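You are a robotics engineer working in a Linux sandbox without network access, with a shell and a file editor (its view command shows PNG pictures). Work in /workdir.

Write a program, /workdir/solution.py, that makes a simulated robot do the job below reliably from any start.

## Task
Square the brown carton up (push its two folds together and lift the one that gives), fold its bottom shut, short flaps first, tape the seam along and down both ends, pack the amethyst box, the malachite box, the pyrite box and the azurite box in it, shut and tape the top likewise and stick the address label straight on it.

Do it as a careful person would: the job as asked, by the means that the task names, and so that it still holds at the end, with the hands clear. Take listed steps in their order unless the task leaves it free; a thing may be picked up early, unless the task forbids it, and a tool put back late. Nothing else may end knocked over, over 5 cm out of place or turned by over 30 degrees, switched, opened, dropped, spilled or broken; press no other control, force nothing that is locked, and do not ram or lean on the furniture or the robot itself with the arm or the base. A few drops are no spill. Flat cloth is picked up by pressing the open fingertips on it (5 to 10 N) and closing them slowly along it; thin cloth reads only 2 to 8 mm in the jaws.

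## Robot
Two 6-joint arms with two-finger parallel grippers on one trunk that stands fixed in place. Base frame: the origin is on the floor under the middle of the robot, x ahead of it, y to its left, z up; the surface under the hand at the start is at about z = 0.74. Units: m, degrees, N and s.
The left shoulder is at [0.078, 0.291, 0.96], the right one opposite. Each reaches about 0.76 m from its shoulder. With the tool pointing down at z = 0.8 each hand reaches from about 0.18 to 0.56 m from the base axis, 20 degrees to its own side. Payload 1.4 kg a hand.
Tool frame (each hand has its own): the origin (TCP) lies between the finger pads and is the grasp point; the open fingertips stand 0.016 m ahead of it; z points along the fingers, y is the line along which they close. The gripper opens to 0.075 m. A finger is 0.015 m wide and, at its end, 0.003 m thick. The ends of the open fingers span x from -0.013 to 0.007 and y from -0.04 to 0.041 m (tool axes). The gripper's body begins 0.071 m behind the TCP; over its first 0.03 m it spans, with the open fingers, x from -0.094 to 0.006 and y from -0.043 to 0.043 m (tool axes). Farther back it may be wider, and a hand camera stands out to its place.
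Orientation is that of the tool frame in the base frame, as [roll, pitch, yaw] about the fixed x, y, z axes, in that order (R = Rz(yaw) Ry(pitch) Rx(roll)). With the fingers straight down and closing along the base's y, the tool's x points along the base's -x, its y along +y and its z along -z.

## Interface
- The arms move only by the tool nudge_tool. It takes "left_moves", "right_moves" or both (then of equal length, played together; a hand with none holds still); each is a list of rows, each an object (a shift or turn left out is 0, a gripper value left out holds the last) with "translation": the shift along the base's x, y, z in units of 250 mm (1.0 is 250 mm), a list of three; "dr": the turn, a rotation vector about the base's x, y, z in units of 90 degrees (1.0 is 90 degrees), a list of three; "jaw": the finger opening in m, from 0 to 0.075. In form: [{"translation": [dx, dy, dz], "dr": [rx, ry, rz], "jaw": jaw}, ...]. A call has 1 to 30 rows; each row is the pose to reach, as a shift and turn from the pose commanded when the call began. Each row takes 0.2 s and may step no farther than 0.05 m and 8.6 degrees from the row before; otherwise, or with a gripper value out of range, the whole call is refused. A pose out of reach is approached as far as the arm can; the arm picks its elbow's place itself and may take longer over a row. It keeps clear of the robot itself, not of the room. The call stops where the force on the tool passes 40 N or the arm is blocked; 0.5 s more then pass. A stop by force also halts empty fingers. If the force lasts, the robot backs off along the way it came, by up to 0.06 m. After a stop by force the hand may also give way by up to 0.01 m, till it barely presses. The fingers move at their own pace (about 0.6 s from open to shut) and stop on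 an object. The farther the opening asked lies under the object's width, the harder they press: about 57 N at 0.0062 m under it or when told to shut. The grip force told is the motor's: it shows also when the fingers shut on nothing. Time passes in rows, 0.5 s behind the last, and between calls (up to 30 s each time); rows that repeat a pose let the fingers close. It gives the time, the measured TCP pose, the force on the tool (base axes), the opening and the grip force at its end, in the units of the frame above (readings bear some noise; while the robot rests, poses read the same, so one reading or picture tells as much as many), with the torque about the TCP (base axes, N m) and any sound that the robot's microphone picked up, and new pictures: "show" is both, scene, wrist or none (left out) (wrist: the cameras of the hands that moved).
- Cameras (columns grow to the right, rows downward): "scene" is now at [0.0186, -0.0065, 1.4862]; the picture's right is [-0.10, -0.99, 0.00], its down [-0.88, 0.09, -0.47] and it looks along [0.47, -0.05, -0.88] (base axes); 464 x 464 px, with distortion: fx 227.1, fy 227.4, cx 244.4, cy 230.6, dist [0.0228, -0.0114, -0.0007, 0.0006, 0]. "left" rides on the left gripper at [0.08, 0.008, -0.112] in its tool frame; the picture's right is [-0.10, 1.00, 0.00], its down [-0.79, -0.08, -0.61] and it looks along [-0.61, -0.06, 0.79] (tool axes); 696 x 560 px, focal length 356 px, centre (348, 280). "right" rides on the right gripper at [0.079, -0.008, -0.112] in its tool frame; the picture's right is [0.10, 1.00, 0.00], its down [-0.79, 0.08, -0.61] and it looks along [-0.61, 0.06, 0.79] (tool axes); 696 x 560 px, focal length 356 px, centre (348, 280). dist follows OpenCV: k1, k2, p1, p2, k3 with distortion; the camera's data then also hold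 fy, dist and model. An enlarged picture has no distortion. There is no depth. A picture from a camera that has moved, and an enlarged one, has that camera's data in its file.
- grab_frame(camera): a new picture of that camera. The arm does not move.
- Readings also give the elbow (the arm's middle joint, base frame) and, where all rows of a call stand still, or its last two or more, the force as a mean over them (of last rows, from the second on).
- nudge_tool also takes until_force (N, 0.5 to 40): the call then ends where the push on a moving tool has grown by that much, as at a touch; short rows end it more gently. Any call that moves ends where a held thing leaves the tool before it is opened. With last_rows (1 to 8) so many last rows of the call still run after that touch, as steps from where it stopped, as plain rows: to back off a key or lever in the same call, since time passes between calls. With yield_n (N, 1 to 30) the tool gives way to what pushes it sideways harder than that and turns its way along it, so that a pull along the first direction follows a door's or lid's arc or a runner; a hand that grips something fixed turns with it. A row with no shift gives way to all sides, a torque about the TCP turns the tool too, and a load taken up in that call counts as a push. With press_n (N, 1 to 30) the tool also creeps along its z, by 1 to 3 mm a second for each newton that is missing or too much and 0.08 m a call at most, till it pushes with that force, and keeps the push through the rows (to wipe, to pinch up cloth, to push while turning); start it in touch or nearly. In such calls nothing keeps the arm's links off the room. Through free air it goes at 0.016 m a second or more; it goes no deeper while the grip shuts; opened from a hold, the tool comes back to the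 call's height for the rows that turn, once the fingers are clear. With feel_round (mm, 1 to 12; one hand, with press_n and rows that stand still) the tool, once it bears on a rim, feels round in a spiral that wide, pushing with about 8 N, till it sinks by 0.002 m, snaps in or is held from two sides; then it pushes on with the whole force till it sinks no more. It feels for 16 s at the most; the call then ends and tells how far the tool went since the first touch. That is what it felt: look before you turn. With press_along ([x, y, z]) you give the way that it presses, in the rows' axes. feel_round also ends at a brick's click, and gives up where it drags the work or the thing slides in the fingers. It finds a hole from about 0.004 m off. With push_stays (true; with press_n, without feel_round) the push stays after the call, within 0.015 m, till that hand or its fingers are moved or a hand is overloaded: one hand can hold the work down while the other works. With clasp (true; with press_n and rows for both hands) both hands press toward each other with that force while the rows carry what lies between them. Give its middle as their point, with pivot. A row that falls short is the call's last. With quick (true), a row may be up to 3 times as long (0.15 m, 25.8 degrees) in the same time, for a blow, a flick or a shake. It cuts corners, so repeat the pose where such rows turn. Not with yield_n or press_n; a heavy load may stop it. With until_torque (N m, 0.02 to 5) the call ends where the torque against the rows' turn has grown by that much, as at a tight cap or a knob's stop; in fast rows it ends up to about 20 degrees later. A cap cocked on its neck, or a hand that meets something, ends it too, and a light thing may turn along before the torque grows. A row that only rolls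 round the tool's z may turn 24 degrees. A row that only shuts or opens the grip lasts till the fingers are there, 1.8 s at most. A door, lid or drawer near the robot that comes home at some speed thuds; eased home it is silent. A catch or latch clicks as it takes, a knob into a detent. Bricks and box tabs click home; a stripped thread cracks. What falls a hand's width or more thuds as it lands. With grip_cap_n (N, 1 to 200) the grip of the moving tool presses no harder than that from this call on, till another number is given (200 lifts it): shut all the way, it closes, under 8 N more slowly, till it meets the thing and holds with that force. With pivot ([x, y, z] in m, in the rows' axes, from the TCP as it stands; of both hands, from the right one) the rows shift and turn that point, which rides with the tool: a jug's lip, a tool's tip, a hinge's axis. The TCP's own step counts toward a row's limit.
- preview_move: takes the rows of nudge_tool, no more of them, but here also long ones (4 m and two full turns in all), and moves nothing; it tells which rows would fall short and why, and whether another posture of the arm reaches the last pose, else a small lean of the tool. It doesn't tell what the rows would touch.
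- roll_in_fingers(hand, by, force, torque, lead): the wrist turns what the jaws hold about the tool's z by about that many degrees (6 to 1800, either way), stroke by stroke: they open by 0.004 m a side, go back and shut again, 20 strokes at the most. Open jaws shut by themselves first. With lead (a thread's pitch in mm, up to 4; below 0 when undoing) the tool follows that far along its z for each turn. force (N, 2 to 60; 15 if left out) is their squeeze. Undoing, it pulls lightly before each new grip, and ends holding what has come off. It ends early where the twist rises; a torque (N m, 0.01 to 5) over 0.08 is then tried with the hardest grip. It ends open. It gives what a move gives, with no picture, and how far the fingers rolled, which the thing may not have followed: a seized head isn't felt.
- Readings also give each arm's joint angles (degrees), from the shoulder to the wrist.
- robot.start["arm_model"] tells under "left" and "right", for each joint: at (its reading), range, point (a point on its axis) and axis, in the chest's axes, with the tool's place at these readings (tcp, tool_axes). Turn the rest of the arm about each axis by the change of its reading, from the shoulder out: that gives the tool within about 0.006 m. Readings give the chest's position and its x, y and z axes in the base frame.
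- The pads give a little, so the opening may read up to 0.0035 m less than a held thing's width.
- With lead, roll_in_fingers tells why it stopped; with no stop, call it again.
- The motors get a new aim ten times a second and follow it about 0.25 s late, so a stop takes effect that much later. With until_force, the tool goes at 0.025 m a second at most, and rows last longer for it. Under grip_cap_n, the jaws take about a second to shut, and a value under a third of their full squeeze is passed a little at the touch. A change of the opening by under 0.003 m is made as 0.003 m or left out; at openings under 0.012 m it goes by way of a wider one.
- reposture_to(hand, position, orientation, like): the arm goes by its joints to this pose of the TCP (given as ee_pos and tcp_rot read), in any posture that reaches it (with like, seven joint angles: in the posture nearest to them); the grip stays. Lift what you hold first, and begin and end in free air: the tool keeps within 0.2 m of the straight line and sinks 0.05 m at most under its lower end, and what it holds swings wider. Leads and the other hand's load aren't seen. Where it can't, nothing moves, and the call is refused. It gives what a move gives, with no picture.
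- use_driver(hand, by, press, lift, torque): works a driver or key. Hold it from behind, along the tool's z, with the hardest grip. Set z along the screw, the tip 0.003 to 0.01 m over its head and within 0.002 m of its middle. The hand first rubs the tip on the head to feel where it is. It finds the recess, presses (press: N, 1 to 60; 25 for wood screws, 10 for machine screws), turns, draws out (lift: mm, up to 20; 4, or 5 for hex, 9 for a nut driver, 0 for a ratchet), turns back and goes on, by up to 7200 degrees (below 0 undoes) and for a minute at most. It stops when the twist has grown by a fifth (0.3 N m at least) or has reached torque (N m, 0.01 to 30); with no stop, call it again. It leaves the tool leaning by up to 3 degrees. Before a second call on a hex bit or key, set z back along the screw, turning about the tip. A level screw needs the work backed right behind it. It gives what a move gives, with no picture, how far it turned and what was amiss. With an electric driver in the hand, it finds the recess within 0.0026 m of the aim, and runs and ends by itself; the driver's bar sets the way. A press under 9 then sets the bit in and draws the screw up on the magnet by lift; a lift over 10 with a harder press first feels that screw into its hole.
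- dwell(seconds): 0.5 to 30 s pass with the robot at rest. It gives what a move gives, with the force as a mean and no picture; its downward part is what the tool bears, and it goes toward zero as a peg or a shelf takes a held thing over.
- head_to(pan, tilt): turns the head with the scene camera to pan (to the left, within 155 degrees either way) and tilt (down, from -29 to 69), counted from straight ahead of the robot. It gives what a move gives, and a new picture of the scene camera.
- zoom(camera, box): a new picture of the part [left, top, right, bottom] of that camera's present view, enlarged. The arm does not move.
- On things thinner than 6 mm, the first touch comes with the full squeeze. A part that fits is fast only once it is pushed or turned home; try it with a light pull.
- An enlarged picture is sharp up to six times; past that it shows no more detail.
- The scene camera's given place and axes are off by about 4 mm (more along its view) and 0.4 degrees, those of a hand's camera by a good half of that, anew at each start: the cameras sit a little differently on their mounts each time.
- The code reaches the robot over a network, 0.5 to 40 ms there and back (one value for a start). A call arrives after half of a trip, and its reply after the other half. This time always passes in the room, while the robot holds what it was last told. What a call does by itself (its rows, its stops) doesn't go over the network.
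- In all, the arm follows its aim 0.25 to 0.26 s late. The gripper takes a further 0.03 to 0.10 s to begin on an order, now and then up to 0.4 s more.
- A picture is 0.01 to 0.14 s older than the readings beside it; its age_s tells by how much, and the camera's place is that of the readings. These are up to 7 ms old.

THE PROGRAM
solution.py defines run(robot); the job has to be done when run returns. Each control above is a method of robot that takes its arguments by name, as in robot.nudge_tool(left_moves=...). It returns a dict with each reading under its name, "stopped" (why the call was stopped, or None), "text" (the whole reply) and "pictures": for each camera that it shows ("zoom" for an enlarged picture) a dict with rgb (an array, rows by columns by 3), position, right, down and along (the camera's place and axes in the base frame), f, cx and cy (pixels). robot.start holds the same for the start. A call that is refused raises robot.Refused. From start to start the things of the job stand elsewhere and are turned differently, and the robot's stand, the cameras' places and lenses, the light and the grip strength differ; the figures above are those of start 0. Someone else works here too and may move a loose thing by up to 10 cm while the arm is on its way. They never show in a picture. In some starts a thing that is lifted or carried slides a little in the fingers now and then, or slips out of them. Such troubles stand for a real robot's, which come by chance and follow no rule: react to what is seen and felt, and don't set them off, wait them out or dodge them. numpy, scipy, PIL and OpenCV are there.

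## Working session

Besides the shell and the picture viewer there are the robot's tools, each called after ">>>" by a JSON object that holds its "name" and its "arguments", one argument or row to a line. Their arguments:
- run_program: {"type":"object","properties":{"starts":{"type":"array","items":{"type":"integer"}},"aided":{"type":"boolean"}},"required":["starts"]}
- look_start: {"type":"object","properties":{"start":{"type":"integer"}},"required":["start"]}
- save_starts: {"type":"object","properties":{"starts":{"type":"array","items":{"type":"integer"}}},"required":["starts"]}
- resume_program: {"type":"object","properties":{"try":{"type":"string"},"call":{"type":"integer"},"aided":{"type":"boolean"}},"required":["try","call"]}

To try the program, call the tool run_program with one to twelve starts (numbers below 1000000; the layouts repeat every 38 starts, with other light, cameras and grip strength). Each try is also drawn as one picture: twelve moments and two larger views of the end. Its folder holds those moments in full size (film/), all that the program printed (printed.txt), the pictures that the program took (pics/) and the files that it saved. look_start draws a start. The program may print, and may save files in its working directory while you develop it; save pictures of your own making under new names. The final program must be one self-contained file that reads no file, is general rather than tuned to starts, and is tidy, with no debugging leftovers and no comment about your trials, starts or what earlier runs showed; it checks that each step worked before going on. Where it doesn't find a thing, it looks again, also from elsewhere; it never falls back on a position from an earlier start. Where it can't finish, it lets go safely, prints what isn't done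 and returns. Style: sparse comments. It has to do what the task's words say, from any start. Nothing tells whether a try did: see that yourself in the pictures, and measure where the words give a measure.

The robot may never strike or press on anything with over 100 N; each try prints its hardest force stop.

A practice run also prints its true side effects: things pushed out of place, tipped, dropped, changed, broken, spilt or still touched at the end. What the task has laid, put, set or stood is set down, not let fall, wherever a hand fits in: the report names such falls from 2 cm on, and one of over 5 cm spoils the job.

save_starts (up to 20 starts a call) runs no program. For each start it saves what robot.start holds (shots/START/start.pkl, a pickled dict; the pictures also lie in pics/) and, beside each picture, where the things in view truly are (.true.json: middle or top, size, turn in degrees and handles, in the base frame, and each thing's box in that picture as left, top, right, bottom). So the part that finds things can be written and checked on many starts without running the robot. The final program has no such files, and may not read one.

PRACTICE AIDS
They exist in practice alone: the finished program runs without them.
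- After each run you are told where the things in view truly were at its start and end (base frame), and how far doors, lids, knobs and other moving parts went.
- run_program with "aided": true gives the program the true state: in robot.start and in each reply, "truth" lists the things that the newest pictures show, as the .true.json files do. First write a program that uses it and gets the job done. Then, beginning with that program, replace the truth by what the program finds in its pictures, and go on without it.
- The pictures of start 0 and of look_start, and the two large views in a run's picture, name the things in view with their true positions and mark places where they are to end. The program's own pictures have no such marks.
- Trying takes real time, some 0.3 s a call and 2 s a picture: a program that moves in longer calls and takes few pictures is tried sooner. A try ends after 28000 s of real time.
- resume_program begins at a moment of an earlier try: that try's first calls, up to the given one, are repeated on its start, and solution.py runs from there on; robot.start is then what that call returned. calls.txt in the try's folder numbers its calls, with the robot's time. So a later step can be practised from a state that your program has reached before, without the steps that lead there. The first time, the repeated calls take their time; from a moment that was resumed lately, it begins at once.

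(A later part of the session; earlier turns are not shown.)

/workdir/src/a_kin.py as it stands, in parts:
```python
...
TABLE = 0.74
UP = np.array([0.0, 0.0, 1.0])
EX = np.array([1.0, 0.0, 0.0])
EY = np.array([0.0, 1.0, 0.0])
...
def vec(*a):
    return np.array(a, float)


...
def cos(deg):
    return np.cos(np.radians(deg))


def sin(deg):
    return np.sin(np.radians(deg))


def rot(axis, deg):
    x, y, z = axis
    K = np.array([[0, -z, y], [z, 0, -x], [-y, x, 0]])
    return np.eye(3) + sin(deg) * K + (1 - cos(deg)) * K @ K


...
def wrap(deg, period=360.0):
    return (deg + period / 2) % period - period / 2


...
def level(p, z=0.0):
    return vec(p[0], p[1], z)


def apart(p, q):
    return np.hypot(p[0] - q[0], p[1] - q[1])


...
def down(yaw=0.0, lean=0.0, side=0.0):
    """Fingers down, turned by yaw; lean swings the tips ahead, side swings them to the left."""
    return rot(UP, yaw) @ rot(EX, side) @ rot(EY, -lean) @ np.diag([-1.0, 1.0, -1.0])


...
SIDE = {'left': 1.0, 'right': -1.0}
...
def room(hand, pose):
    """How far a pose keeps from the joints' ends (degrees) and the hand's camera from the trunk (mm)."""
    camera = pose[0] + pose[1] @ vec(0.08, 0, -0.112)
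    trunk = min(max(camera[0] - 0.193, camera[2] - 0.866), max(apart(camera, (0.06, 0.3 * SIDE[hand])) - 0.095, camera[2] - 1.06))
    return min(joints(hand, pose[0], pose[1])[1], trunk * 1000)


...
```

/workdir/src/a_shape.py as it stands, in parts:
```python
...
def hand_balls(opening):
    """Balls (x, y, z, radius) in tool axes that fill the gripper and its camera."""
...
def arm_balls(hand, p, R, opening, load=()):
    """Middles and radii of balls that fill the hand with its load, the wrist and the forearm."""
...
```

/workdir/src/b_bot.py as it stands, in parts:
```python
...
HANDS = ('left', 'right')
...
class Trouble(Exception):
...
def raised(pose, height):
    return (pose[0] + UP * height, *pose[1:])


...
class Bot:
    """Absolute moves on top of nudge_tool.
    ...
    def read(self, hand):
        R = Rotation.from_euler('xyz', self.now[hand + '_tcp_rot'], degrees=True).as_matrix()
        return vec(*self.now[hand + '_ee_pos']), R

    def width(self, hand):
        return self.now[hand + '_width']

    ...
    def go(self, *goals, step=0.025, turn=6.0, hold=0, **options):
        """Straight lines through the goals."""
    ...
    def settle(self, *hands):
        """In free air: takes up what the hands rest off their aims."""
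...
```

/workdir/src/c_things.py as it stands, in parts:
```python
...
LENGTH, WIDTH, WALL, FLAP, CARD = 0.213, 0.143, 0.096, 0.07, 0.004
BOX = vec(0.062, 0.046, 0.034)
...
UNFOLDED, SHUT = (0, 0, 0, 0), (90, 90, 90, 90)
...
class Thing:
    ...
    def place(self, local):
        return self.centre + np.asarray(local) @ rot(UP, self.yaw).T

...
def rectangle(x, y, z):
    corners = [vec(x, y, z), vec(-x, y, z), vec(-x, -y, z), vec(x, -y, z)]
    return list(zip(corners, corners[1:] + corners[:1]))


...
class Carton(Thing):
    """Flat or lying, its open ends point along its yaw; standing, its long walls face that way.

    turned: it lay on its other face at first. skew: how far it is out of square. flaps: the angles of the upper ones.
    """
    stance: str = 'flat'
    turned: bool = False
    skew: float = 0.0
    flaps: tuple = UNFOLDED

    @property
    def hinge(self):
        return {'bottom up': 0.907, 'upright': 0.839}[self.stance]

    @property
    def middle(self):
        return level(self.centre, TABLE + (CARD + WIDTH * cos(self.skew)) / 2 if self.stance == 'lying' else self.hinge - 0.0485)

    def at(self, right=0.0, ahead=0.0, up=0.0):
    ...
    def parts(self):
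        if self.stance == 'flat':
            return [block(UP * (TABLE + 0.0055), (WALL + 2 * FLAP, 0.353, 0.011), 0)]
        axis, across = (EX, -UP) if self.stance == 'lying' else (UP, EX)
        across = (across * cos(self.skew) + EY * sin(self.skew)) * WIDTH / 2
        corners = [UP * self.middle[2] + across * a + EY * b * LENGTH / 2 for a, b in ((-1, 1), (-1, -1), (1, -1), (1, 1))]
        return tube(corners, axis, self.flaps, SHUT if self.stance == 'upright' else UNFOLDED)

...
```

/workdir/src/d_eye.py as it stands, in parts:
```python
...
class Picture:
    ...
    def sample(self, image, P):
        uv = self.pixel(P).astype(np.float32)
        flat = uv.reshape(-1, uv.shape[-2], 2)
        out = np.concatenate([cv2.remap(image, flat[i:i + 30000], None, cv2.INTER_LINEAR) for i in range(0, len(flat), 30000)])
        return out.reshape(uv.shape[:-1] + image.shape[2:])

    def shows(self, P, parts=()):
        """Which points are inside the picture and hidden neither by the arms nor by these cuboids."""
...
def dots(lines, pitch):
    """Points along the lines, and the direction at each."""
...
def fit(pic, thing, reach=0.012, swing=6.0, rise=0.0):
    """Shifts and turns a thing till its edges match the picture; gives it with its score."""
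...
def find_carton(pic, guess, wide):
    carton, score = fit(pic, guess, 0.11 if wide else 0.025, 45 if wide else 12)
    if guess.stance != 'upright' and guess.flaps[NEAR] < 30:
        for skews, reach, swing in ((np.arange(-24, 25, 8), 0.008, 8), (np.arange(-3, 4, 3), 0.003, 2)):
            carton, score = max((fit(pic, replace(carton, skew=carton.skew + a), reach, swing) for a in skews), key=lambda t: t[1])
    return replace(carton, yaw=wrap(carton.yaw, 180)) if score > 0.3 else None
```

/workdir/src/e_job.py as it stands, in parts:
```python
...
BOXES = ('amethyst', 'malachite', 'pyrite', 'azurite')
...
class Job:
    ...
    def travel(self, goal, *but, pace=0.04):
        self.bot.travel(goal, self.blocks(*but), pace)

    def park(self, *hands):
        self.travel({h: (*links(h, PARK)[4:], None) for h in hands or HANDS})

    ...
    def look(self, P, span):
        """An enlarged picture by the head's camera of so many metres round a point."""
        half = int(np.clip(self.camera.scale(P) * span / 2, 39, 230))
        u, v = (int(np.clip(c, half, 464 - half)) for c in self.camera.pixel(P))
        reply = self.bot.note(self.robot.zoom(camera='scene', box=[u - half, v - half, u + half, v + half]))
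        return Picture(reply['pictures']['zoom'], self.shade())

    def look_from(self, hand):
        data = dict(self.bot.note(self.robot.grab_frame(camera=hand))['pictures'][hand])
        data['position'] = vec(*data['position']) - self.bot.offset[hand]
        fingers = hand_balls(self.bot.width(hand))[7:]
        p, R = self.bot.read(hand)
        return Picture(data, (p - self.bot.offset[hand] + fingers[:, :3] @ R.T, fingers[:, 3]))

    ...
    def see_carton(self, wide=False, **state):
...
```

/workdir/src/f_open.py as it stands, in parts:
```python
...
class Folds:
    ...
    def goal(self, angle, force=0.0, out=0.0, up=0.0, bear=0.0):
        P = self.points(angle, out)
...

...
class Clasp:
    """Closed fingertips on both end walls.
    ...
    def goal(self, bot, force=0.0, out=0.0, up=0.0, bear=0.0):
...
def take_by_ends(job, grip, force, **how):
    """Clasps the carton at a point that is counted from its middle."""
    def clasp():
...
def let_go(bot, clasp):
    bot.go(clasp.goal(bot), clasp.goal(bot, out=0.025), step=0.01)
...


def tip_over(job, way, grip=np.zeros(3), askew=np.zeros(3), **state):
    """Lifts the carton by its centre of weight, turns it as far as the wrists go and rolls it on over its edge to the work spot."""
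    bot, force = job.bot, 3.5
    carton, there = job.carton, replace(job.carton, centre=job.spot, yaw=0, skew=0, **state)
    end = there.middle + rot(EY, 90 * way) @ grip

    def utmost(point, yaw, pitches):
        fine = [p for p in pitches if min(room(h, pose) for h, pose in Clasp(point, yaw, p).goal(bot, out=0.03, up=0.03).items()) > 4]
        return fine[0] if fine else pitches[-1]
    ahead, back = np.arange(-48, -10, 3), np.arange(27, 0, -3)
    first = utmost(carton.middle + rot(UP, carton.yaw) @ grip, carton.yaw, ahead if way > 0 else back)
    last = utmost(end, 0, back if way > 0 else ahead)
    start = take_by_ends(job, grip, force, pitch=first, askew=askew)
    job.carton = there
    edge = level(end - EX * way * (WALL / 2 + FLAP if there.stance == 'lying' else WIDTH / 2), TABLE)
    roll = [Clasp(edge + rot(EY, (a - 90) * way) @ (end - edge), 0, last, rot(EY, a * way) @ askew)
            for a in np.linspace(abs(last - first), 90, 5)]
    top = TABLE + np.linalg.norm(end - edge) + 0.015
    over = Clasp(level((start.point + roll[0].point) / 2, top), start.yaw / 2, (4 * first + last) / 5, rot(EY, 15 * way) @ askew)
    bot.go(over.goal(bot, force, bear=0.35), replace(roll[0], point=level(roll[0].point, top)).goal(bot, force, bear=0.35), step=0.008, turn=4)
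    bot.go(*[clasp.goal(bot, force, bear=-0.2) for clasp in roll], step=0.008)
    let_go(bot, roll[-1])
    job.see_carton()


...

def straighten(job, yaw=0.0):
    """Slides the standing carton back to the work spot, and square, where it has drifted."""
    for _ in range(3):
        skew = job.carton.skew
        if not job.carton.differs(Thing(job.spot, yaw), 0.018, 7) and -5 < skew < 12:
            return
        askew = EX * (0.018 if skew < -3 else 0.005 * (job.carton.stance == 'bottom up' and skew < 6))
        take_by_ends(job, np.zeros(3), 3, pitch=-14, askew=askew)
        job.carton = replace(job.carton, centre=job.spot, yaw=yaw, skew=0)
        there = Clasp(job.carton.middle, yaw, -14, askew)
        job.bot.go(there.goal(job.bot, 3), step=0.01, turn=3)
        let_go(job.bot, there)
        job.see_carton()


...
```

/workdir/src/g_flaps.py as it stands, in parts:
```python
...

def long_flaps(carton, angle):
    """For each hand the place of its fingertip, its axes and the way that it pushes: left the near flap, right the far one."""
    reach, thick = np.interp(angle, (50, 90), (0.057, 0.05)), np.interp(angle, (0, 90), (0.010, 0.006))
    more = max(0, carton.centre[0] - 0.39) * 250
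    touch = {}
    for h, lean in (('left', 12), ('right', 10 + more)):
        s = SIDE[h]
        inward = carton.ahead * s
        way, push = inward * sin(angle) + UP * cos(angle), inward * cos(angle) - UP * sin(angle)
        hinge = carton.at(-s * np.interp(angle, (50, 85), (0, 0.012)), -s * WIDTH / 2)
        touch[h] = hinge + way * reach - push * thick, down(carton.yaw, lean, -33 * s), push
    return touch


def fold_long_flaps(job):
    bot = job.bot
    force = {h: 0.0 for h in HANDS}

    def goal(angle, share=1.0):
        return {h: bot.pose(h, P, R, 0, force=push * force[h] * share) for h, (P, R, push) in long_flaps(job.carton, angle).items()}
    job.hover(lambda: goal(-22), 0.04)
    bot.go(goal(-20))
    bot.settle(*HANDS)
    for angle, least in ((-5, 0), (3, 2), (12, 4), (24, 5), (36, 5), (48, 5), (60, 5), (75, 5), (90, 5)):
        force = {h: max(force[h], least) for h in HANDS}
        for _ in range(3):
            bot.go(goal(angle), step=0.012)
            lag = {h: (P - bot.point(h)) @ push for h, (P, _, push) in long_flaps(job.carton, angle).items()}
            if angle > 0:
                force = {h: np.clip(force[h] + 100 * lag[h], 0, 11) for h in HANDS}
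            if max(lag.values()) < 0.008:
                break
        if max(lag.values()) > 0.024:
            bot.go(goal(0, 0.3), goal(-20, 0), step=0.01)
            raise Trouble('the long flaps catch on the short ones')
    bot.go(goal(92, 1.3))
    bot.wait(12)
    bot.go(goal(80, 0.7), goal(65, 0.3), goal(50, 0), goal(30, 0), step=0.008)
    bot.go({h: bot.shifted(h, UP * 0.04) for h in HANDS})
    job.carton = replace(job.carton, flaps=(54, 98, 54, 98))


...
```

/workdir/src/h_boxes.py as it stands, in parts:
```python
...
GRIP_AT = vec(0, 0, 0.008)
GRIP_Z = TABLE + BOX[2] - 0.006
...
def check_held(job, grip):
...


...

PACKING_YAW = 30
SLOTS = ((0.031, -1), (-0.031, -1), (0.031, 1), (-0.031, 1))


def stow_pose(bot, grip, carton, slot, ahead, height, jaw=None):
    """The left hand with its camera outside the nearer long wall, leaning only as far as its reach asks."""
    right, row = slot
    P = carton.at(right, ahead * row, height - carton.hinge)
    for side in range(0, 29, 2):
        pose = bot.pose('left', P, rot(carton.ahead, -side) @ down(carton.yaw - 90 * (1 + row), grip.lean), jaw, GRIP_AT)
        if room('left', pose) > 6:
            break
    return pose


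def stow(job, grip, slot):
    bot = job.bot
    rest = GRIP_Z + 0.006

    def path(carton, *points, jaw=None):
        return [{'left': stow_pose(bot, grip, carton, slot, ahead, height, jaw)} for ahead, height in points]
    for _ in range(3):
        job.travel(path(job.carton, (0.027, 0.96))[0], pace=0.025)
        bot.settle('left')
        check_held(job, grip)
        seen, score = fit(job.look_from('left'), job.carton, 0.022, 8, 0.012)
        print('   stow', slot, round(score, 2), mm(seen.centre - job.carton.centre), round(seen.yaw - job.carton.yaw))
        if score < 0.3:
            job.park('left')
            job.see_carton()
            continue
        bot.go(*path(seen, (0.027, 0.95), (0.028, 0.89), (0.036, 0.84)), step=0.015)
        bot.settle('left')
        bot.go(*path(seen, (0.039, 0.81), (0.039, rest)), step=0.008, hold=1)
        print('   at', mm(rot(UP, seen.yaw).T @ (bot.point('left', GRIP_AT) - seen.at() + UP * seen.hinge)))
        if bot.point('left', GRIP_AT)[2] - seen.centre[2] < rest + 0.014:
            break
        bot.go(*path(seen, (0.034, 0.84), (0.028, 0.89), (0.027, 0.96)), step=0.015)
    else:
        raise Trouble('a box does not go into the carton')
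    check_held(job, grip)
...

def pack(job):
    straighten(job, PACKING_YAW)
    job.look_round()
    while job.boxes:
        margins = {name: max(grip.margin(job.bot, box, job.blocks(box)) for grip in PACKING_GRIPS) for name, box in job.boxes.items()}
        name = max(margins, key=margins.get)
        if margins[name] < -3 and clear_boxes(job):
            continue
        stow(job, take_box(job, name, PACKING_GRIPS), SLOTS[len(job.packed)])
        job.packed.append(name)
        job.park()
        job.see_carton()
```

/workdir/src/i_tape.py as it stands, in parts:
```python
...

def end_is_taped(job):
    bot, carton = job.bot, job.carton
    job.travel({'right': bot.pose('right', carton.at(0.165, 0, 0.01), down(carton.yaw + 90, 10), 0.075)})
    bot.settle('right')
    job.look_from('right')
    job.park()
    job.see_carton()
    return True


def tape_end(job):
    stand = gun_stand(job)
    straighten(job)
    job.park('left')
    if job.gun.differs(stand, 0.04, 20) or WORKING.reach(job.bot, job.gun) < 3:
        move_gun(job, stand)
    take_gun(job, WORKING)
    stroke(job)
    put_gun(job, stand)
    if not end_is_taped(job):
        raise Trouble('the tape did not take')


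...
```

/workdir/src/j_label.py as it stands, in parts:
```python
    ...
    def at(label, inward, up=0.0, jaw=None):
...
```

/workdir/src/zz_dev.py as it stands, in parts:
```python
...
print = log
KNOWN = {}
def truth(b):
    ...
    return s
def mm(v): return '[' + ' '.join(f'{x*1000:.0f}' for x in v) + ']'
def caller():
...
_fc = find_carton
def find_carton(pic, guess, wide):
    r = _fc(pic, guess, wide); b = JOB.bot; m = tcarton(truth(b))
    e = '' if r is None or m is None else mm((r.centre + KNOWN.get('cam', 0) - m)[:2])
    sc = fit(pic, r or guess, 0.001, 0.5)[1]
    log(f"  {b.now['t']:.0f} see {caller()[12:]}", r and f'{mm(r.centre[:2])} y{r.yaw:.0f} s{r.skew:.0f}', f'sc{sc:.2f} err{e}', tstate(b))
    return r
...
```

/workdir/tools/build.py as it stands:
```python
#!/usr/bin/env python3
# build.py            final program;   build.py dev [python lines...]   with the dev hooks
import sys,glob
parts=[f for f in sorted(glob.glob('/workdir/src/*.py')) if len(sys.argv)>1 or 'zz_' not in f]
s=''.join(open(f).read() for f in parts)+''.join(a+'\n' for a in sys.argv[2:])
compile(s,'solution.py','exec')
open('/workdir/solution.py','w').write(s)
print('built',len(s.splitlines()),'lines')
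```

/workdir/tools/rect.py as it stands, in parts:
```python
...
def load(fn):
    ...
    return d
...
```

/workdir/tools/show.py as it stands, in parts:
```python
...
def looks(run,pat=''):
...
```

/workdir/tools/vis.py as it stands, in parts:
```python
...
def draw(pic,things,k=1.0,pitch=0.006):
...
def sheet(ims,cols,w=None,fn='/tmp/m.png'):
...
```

View /tmp/m.png

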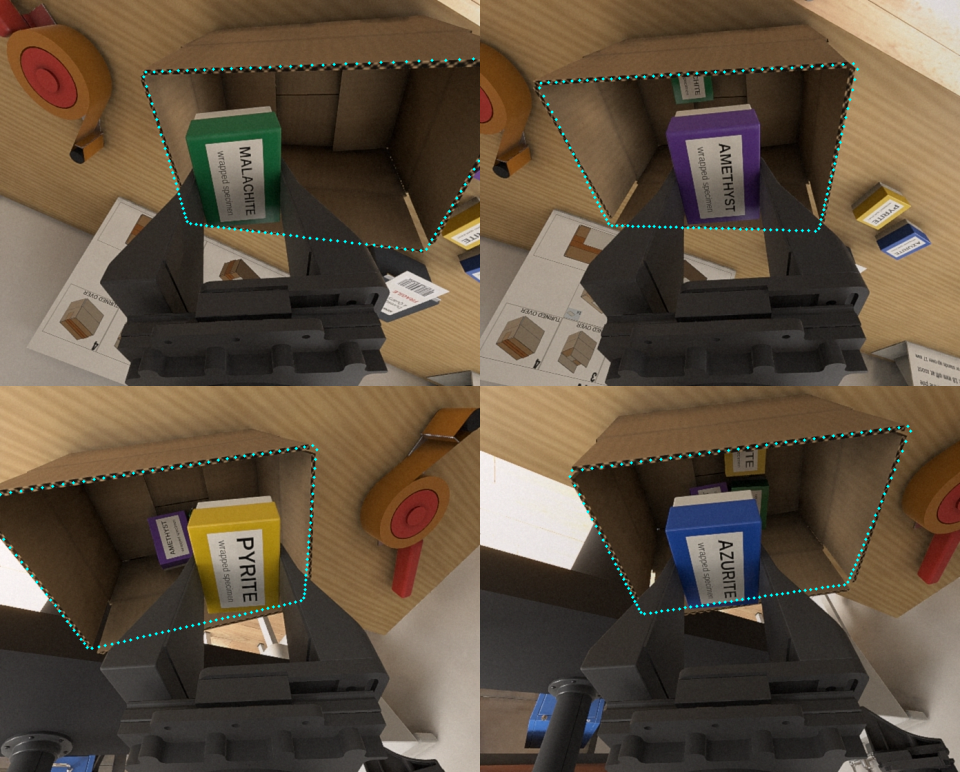

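```bash
cd /workdir && cat > /tmp/v.py <<'E'
exec(open('/workdir/tools/vis.py').read())
class B:
    offset={h:np.zeros(3) for h in HANDS}
    pose=Bot.pose
def lf(c,angle,lean,tl,tr,so):
    g={}
    for h,t in (('left',tl),('right',tr)):
        s=SIDE[h]; inward=c.ahead*s
        way,push=inward*sin(angle)+UP*cos(angle),inward*cos(angle)-UP*sin(angle)
        P=c.at(-s*so,-s*WIDTH/2)+way*0.054-push*0.004
        g[h]=B().pose(h,P,rot(c.right,t)@down(c.yaw-90*s,lean),0,vec(-0.003,0,0.015))
    return g
for x,y in ((0.34,-0.07),(0.37,-0.07),(0.37,-0.13),(0.44,-0.05),(0.44,0)):
  for st in ('bottom up','upright'):
    c=Carton(vec(x,y,0),0,st); o=[]
    for lean,tl,tr in ((55,0,0),(55,0,12),(48,10,12),(55,10,22)):
        r=[]
        for a,up in ((-22,0.04),(0,0),(90,0)):
            g=lf(c,a,lean,tl,tr,0.008*(a>50)); r.append([round(room(h,raised(g[h],up))) for h in HANDS])
        (m1,r1),(m2,r2)=[arm_balls(h,g[h][0],g[h][1],0) for h in HANDS]
        gp=(np.linalg.norm(m1[:,None]-m2[None],axis=2)-r1[:,None]-r2[None]).min()
        o.append(f"{np.min(r,axis=0)} g{gp*1000:.0f}")
    print(x,y,st[:3],*o,sep=' | ')
print(lf(Carton(vec(.37,0,0),0,'upright'),0,55,0,12,0)['right'][1])
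E
python3 /tmp/v.py
```

```text
0.34 | -0.07 | bot | [51 34] g27 | [51 39] g27 | [57 44] g27 | [50 35] g27
0.34 | -0.07 | upr | [45 36] g27 | [45 36] g27 | [47 39] g27 | [40 28] g27
0.37 | -0.07 | bot | [48 30] g27 | [48 39] g27 | [61 41] g27 | [54 42] g27
0.37 | -0.07 | upr | [48 36] g27 | [48 39] g27 | [51 46] g27 | [45 35] g27
0.37 | -0.13 | bot | [53 18] g27 | [53 35] g27 | [64 33] g27 | [60 36] g27
0.37 | -0.13 | upr | [53 33] g27 | [53 35] g27 | [63 41] g27 | [56 35] g27
0.44 | -0.05 | bot | [43  4] g27 | [43 38] g27 | [55 31] g27 | [49 42] g27
0.44 | -0.05 | upr | [43 33] g27 | [43 39] g27 | [55 46] g27 | [49 42] g27
0.44 | 0 | bot | [40 -1] g27 | [40 37] g27 | [51 22] g27 | [44 46] g27
0.44 | 0 | upr | [40 27] g27 | [40 42] g27 | [51 49] g27 | [44 46] g27
[[ 0.1703 -0.9781  0.1193]
 [-0.5736  0.      0.8192]
 [-0.8013 -0.2079 -0.561 ]]
```

```bash
cd /workdir && python3 - <<'E'
def sub(p,a,b,new):
    s=open(p).read(); i=s.index(a); j=s.index(b,i) if b else len(s); open(p,'w').write(s[:i]+new+s[j:])
def rep(p,a,b):
    s=open(p).read(); assert a in s,(p,a); open(p,'w').write(s.replace(a,b))
open('tools/ed.py','w').write('''def sub(p,a,b,new):
    p='/workdir/src/'+p+'.py'; s=open(p).read(); i=s.index(a); j=s.index(b,i+1) if b else len(s); open(p,'w').write(s[:i]+new+s[j:])
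def rep(p,a,b):
    p='/workdir/src/'+p+'.py'; s=open(p).read(); assert s.count(a)==1,(p,a,s.count(a)); open(p,'w').write(s.replace(a,b))
''')
exec(open('tools/ed.py').read())
# long flaps
sub('g_flaps','def long_flaps','def fold_long_flaps','''def long_flaps(carton, angle):
    """For each hand the place of its fingertip, its axes and the way that it pushes: left the near flap, right the far one.

    The fingers push with their sides, which don't slip, so that neither flap can run ahead.
    """
    reach, thick = np.interp(angle, (50, 90), (0.056, 0.05)), np.interp(angle, (0, 40), (0.011, 0.006))
    touch = {}
    for h, tilt in (('left', 0), ('right', max(0, carton.centre[0] - 0.38) * 170)):
        s = SIDE[h]
        inward = carton.ahead * s
        way, push = inward * sin(angle) + UP * cos(angle), inward * cos(angle) - UP * sin(angle)
        hinge = carton.at(-s * np.interp(angle, (20, 45, 85), (-0.008, 0, 0.004)), -s * WIDTH / 2)
        touch[h] = hinge + way * reach - push * thick, rot(carton.right, tilt) @ down(carton.yaw - 90 * s, 52), push
    return touch


''')
rep('g_flaps',"return {h: bot.pose(h, P, R, 0, force=push * force[h] * share) for h, (P, R, push) in long_flaps(job.carton, angle).items()}",
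 "return {h: bot.pose(h, P, R, 0, force=(push - UP * 0.25 * cos(angle)) * force[h] * share)\n                for h, (P, R, push) in long_flaps(job.carton, angle).items()}")
# swing
rep('c_things',"""turned: it lay on its other face at first. skew: how far it is out of square. flaps: the angles of the upper ones.
""","""turned: it lay on its other face at first. skew: how far it is out of square. flaps: the angles of the upper ones.
    swing: how far it has tipped ahead about its middle.
""")
rep('c_things',"    flaps: tuple = UNFOLDED\n","    flaps: tuple = UNFOLDED\n    swing: float = 0.0\n")
rep('c_things',"""        axis, across = (EX, -UP) if self.stance == 'lying' else (UP, EX)
""","""        axis, across = np.array((EX, -UP) if self.stance == 'lying' else (UP, EX)) @ rot(EY, self.swing).T
""")
rep('d_eye',"def find_carton(pic, guess, wide):",'''def fit_rim(pic, carton):
    """Shifts and turns the open carton till the corrugated edges of its flaps match a close picture."""
    fine = np.abs(pic.light - cv2.GaussianBlur(pic.light, (0, 0), 3))
    rough = cv2.GaussianBlur(fine / (fine + 0.15), (0, 0), 2.5)
    points = dots(rectangle(WIDTH / 2, LENGTH / 2, carton.hinge + FLAP - 0.002), 0.008)[0]
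    points = points[pic.shows(carton.place(points))]
    if len(points) < 25:
        return carton, 0.0
    for step, count in ((0.003, 7), (0.001, 3)):
        line, yaws = np.arange(-count, count + 1) * step, carton.yaw + np.arange(-4, 5) * step * 600
        shifts = np.stack(np.meshgrid(line, line, np.arange(-3, 4) * step * 1.5), axis=-1).reshape(-1, 3)
        scores = np.array([pic.sample(rough, carton.centre + points @ rot(UP, a).T + shifts[:, None]).mean(axis=1) for a in yaws])
        i, j = np.unravel_index(scores.argmax(), scores.shape)
        carton = replace(carton, centre=carton.centre + shifts[j], yaw=yaws[i])
    return carton, scores[i, j]


def find_swing(pic, carton, grip, point, angles):
    """How far the carton has swung that hangs with its point `grip` (from its middle) at this point."""
    def score(angle):
        centre = point - rot(EY, angle) @ grip - UP * carton.middle[2]
        return fit(pic, replace(carton, centre=centre, yaw=0, skew=0, swing=angle), 0.014, 5, 0.014)[1]
    print('   swing', *[f'{a}:{score(a):.2f}'.replace('0.', '.') for a in angles])
    angle = max(angles, key=score)
    return max((angle - 5, angle, angle + 5), key=score)


def find_carton(pic, guess, wide):''')
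rep('d_eye',"if score > 0.3 else None","if score > 0.35 else None")
sub('f_open','def tip_over','def straighten','''def tip_over(job, way, weight=np.zeros(3), askew=np.zeros(3), **state):
    """A quarter turn ahead or back: lifts the carton beside its centre of weight, so that it swings round with the wrists,
    and rolls it down over its edge on to the work spot."""
    bot, force = job.bot, 3.5
    carton, there = job.carton, replace(job.carton, centre=job.spot, yaw=0, skew=0, **state)
    grip = vec(-0.024 * way, 0, weight[2] + 0.004)
    end = there.middle + rot(EY, 90 * way) @ grip

    def utmost(point, yaw, pitches):
        fine = [p for p in pitches if min(room(h, pose) for h, pose in Clasp(point, yaw, p).goal(bot, out=0.03, up=0.03).items()) > 4]
        return fine[0] if fine else pitches[-1]
    ahead, back = np.arange(-39, -10, 3), np.arange(21, 0, -3)
    first = utmost(carton.middle + rot(UP, carton.yaw) @ grip, carton.yaw, ahead if way > 0 else back)
    last = utmost(end, 0, back if way > 0 else ahead)
    start = take_by_ends(job, grip, force, pitch=first, askew=askew)
    carton, job.carton = job.carton, there
    half = WALL / 2 + FLAP if there.stance == 'lying' else WIDTH / 2
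    top = level(end - EX * way * 0.035, TABLE + np.hypot(half, end[2] - TABLE) + 0.018)

    def held(point, angle, yaw=0.0):
        return Clasp(point, yaw, last, rot(EY, angle * way) @ askew)
    bot.go(held((start.point + top) / 2 + UP * 0.008, 40, start.yaw / 2).goal(bot, force, bear=0.2),
           held(top, 75).goal(bot, force, bear=0.35), step=0.008, turn=4)
    for _ in range(2):
        point = (bot.point('left') + bot.point('right')) / 2
        swing = way * find_swing(job.look(point - UP * 0.03, 0.42), carton, grip, point, way * np.arange(20, 161, 10))
        print('   swung', swing, first, last)
        if swing < 104:
            break
        last -= way * min(swing - 85, 40)
        bot.go(held(top, 90).goal(bot, force, bear=0.35), turn=4)
    edge = level(end - EX * way * half * (1 if swing < 90 else -1), TABLE)
    roll = [held(edge + rot(EY, (a - 90) * way) @ (end - edge), a) for a in np.linspace(swing, 90, 5)]
    bot.go(replace(roll[0], point=level(roll[0].point, top[2])).goal(bot, force, bear=0.35), step=0.008)
    bot.go(*[clasp.goal(bot, force, bear=-0.4) for clasp in roll], step=0.008)
    let_go(bot, roll[-1])
    job.see_carton()


def stand_up(job):
    """The fingertips bear against the creases, which would let the carton sag."""
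    if job.carton.stance == 'lying':
        job.front_is_near = not job.carton.turned
        way = 1 if job.front_is_near else -1
        tip_over(job, way, askew=UP * 0.005 * way, stance='bottom up')
    straighten(job)


def turn_upright(job):
    if job.carton.stance == 'bottom up':
        tip_over(job, 1, UP * -0.011, stance='lying')
    if job.carton.stance == 'lying':
        tip_over(job, 1, stance='upright', flaps=UNFOLDED)
        job.front_is_near = not job.front_is_near


''')
rep('e_job',"fingers = hand_balls(self.bot.width(hand))[7:]","fingers = np.vstack([hand_balls(self.bot.width(hand))[7:], *self.bot.load[hand]])")
sub('h_boxes','PACKING_YAW = 30','def pack(job)','''PACKING_YAW = 30
# Row, and how far to the right a box goes down and is let go: the second of a row slides up to the first.
# So all keep to the middle, where the short flaps don't reach.
SLOTS = ((-1, 0.022, 0.022), (-1, -0.05, -0.028), (1, 0.022, 0.022), (1, -0.05, -0.028))


def stow_pose(bot, grip, carton, row, right, outward, height):
    """The left hand with its camera outside the nearer long wall, leaning only as far as its reach asks."""
    P = carton.at(right, outward * row, height - carton.hinge)
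    for side in range(0, 29, 2):
        pose = bot.pose('left', P, rot(carton.ahead, -side) @ down(carton.yaw - 90 * (1 + row), grip.lean), None, GRIP_AT)
        if room('left', pose) > 6:
            break
    return {'left': pose}


def stow(job, grip, row, first, last):
    bot = job.bot
    rest, over = GRIP_Z + 0.008, (-0.015, 0.012, 0.96)

    def path(carton, *points):
        return [stow_pose(bot, grip, carton, row, *point) for point in points]

    def rise(carton, right):
        bot.go(*path(carton, (right, 0.037, 0.81), (right, 0.035, 0.85), (right / 2, 0.022, 0.895), over), step=0.015)
    for _ in range(3):
        job.travel(path(job.carton, over)[0], pace=0.025)
        bot.settle('left')
        check_held(job, grip)
        seen, score = fit_rim(job.look_from('left'), job.carton)
        print('   stow', round(score, 2), mm(rot(UP, -seen.yaw) @ (seen.centre - job.carton.centre)), round(seen.yaw - job.carton.yaw))
        if score > 0.28:
            bot.go(*path(seen, (first / 2, 0.012, 0.925), (first, 0.022, 0.895), (first, 0.036, 0.855)), step=0.015)
            bot.settle('left')
            bot.go(*path(seen, (first, 0.038, 0.82), (first, 0.038, rest + 0.004)), step=0.008, hold=1)
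            print('   at', mm(rot(UP, -seen.yaw) @ (bot.point('left', GRIP_AT) - seen.centre)))
            if bot.point('left', GRIP_AT)[2] - seen.centre[2] < rest + 0.018:
                break
            rise(seen, first)
        job.park('left')
        job.see_carton()
    else:
        raise Trouble('a box does not go into the carton')
    bot.go(*path(seen, (last, 0.038, rest + 0.002), (last, 0.038, rest - 0.004)), step=0.006)
    print('   at', mm(rot(UP, -seen.yaw) @ (bot.point('left', GRIP_AT) - seen.centre)))
    check_held(job, grip)
    bot.load['left'] = ()
    bot.grip('left', BOX[1] + 0.007, rows=5)
    rise(seen, last)
    job.look_from('left')
    print('   in', inside(bot))


''')
rep('h_boxes',"PACKING_GRIPS), SLOTS[len(job.packed)])","PACKING_GRIPS), *SLOTS[len(job.packed)])")
rep('zz_dev',"def mm(v)","""def inside(b):
    d = truth(b)
    if 'C inside' not in KNOWN: return '?'
    c = KNOWN['C inside']; P = vec(*c.get('centre', c.get('top'))); yaw = wrap(c['yaw'] - 90, 180)
    return ' '.join(f"{n[:3]}{mm((rot(UP, -yaw) @ (vec(*d[n + ' box']['centre']) - level(P))) * vec(1, -1, 1))}y{wrap(d[n + ' box']['yaw'] - yaw, 180):.0f}" for n in BOXES if n + ' box' in d and apart(d[n + ' box']['centre'], P) < 0.12)
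def mm(v)""")
E
python3 - <<'E'
import pickle,glob
d=pickle.load(open(sorted(glob.glob('/workdir/runs/082_start4/looks/*.pkl'))[-3],'rb'))
for t in d['now']['truth']:
    if 'inside' in t['name'] or 'pyrite' in t['name']: print(t)
E
python3 tools/build.py dev
```

```text
{'name': 'brown carton inside', 'top': [0.358, -0.076, 0.748], 'size': [0.198, 0.128], 'yaw': 124.0}
{'name': 'pyrite box', 'centre': [0.402, -0.072, 0.763], 'size': [0.062, 0.046, 0.034], 'yaw': -146.0, 'tilt': 6, 'foot_top_z': [0.744, 0.783]}
built 1925 lines
```

```bash
cd /workdir && cat > /tmp/v.py <<'E'
import sys; sys.argv=sys.argv[:1]
exec(open('/workdir/tools/show.py').read())
ls=looks('082_start4','end_is_taped')+looks('081_start4','end_is_taped')[:1]
ims=[]
for d in ls:
    pic=d['pic']; c=d['things']['carton']; tone=pic.red+pic.yellow
    if d['kind']=='scene':
        rs=np.linspace(0.092,-0.092,8)
        f=lambda A: np.array([np.median(pic.sample(tone,np.array([c.at(r+e,a,0.002) for a in A for e in (-0.004,0,0.004)]))) for r in rs])
        print(np.round(f((-.012,-.006,.006,.012)),2),np.round(f((-.05,-.04,.04,.05)),2))
    else:
        s,sc=fit(pic,c,0.018,6,0.012); print(round(sc,2),np.round((s.centre-c.centre)*1000),s.yaw-c.yaw)
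        ds=np.arange(0.006,0.07,0.006)
        f=lambda A: np.array([np.median(pic.sample(tone,np.array([s.at(0.1085,a,-z) for a in A]))) for z in ds])
        print(np.round(f((-.012,-.006,0,.006,.012)),2),'\n',np.round(f((-.045,-.038,.038,.045)),2))
        ims.append(draw(pic,[s])[60:400,150:560])
sheet(ims[:2],2,410)
E
python3 /tmp/v.py
```

```text
0.36 [-5.  0. -3.] 6.517394919613114
[1.48 1.45 1.46 1.47 1.49 1.5  1.5  1.52 1.47 0.89 0.67] 
 [0.56 0.63 0.64 0.64 0.65 0.66 0.66 0.67 0.66 0.66 0.66]
[1.16 1.14 1.11 1.08 1.05 1.   0.5  0.5 ] [0.51 0.52 0.51 0.52 0.52 0.51 0.51 0.5 ]
0.35 [ -6.  11. -16.] 4.320101775286406
[1.53 1.51 1.53 1.53 1.52 1.53 1.53 1.52 1.51 1.42 0.68] 
 [0.65 0.67 0.68 0.68 0.69 0.68 0.68 0.68 0.68 0.69 0.68]
[1.15 1.14 1.11 1.08 1.04 0.99 0.88 0.79] [0.52 0.51 0.51 0.51 0.51 0.5  0.5  0.5 ]
0.32 [-25.  11. -15.] 7.46086542226187
[0.72 0.42 0.45 0.45 0.44 0.48 0.49 0.48 0.47 0.48 0.48] 
 [0.54 0.55 0.51 0.51 0.52 0.5  0.48 0.49 0.5  0.5  0.49]
```

View /tmp/m.png

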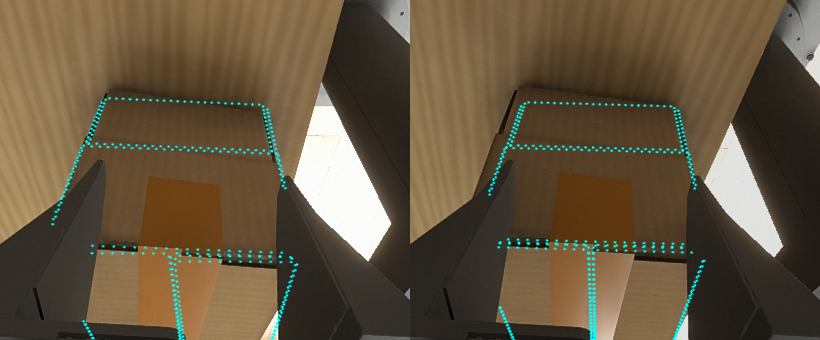

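```bash
cd /workdir && python3 - <<'E'
exec(open('tools/ed.py').read())
rep('d_eye',"def find_carton(pic, guess, wide):",'''def seam_is_taped(pic, carton, places):
    """Whether the seam is more orange than the card beside it at all these places."""
    def tone(right, lines):
        return np.median(pic.sample(pic.red + pic.yellow, np.array([carton.at(right, ahead, 0.002) for ahead in lines])))
    print('   seam', *[round(float(tone(right, np.linspace(-0.012, 0.012, 8)) - tone(right, (-0.05, -0.04, 0.04, 0.05))), 2) for right in places])
    return all(tone(right, np.linspace(-0.012, 0.012, 8)) > tone(right, (-0.05, -0.04, 0.04, 0.05)) + 0.12 for right in places)


def taped_depth(pic, carton):
    """How far the tape runs down the right end wall, counted from where the picture shows its upper edge."""
    depths, lines = np.arange(-0.03, 0.1, 0.002), np.arange(-0.06, 0.061, 0.004)
    wall = np.array([[carton.at(LENGTH / 2 + 0.002, ahead, -depth) for ahead in lines] for depth in depths])
    tone, light = pic.sample(pic.red + pic.yellow, wall), pic.sample(pic.light, wall)
    middle = max(range(9, 22), key=lambda i: tone[15:45, i - 5:i + 6].sum())
    beside = [middle - 9, middle - 8, middle + 8, middle + 9]
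    edge = 2 + np.abs(light[3:29, beside] - light[1:27, beside]).sum(axis=1).argmax()
    taped = np.median(tone[:, middle - 3:middle + 4], axis=1) > np.median(tone[edge + 4:edge + 25, beside]) + 0.15
    print('   wall', round(lines[middle], 3), round(depths[edge], 3), ''.join('#' if t else '.' for t in taped[edge:]))
    return 0.002 * (4 + np.argmin(np.r_[taped[edge + 4:], False]))


def find_carton(pic, guess, wide):''')
sub('i_tape','def end_is_taped','def tape_end','''def end_is_taped(job):
    bot, carton = job.bot, job.carton
    job.travel({'right': bot.pose('right', carton.at(0.115, 0, 0.045), down(carton.yaw + 90, 25), 0.075)})
    bot.settle('right')
    close = job.look_from('right')
    job.park()
    pic = job.see_carton()
    return taped_depth(close, job.carton) > 0.04 and seam_is_taped(pic, job.carton, np.arange(-0.01, 0.096, 0.015))


''')
E
python3 tools/build.py dev
```

```text
built 1946 lines
```

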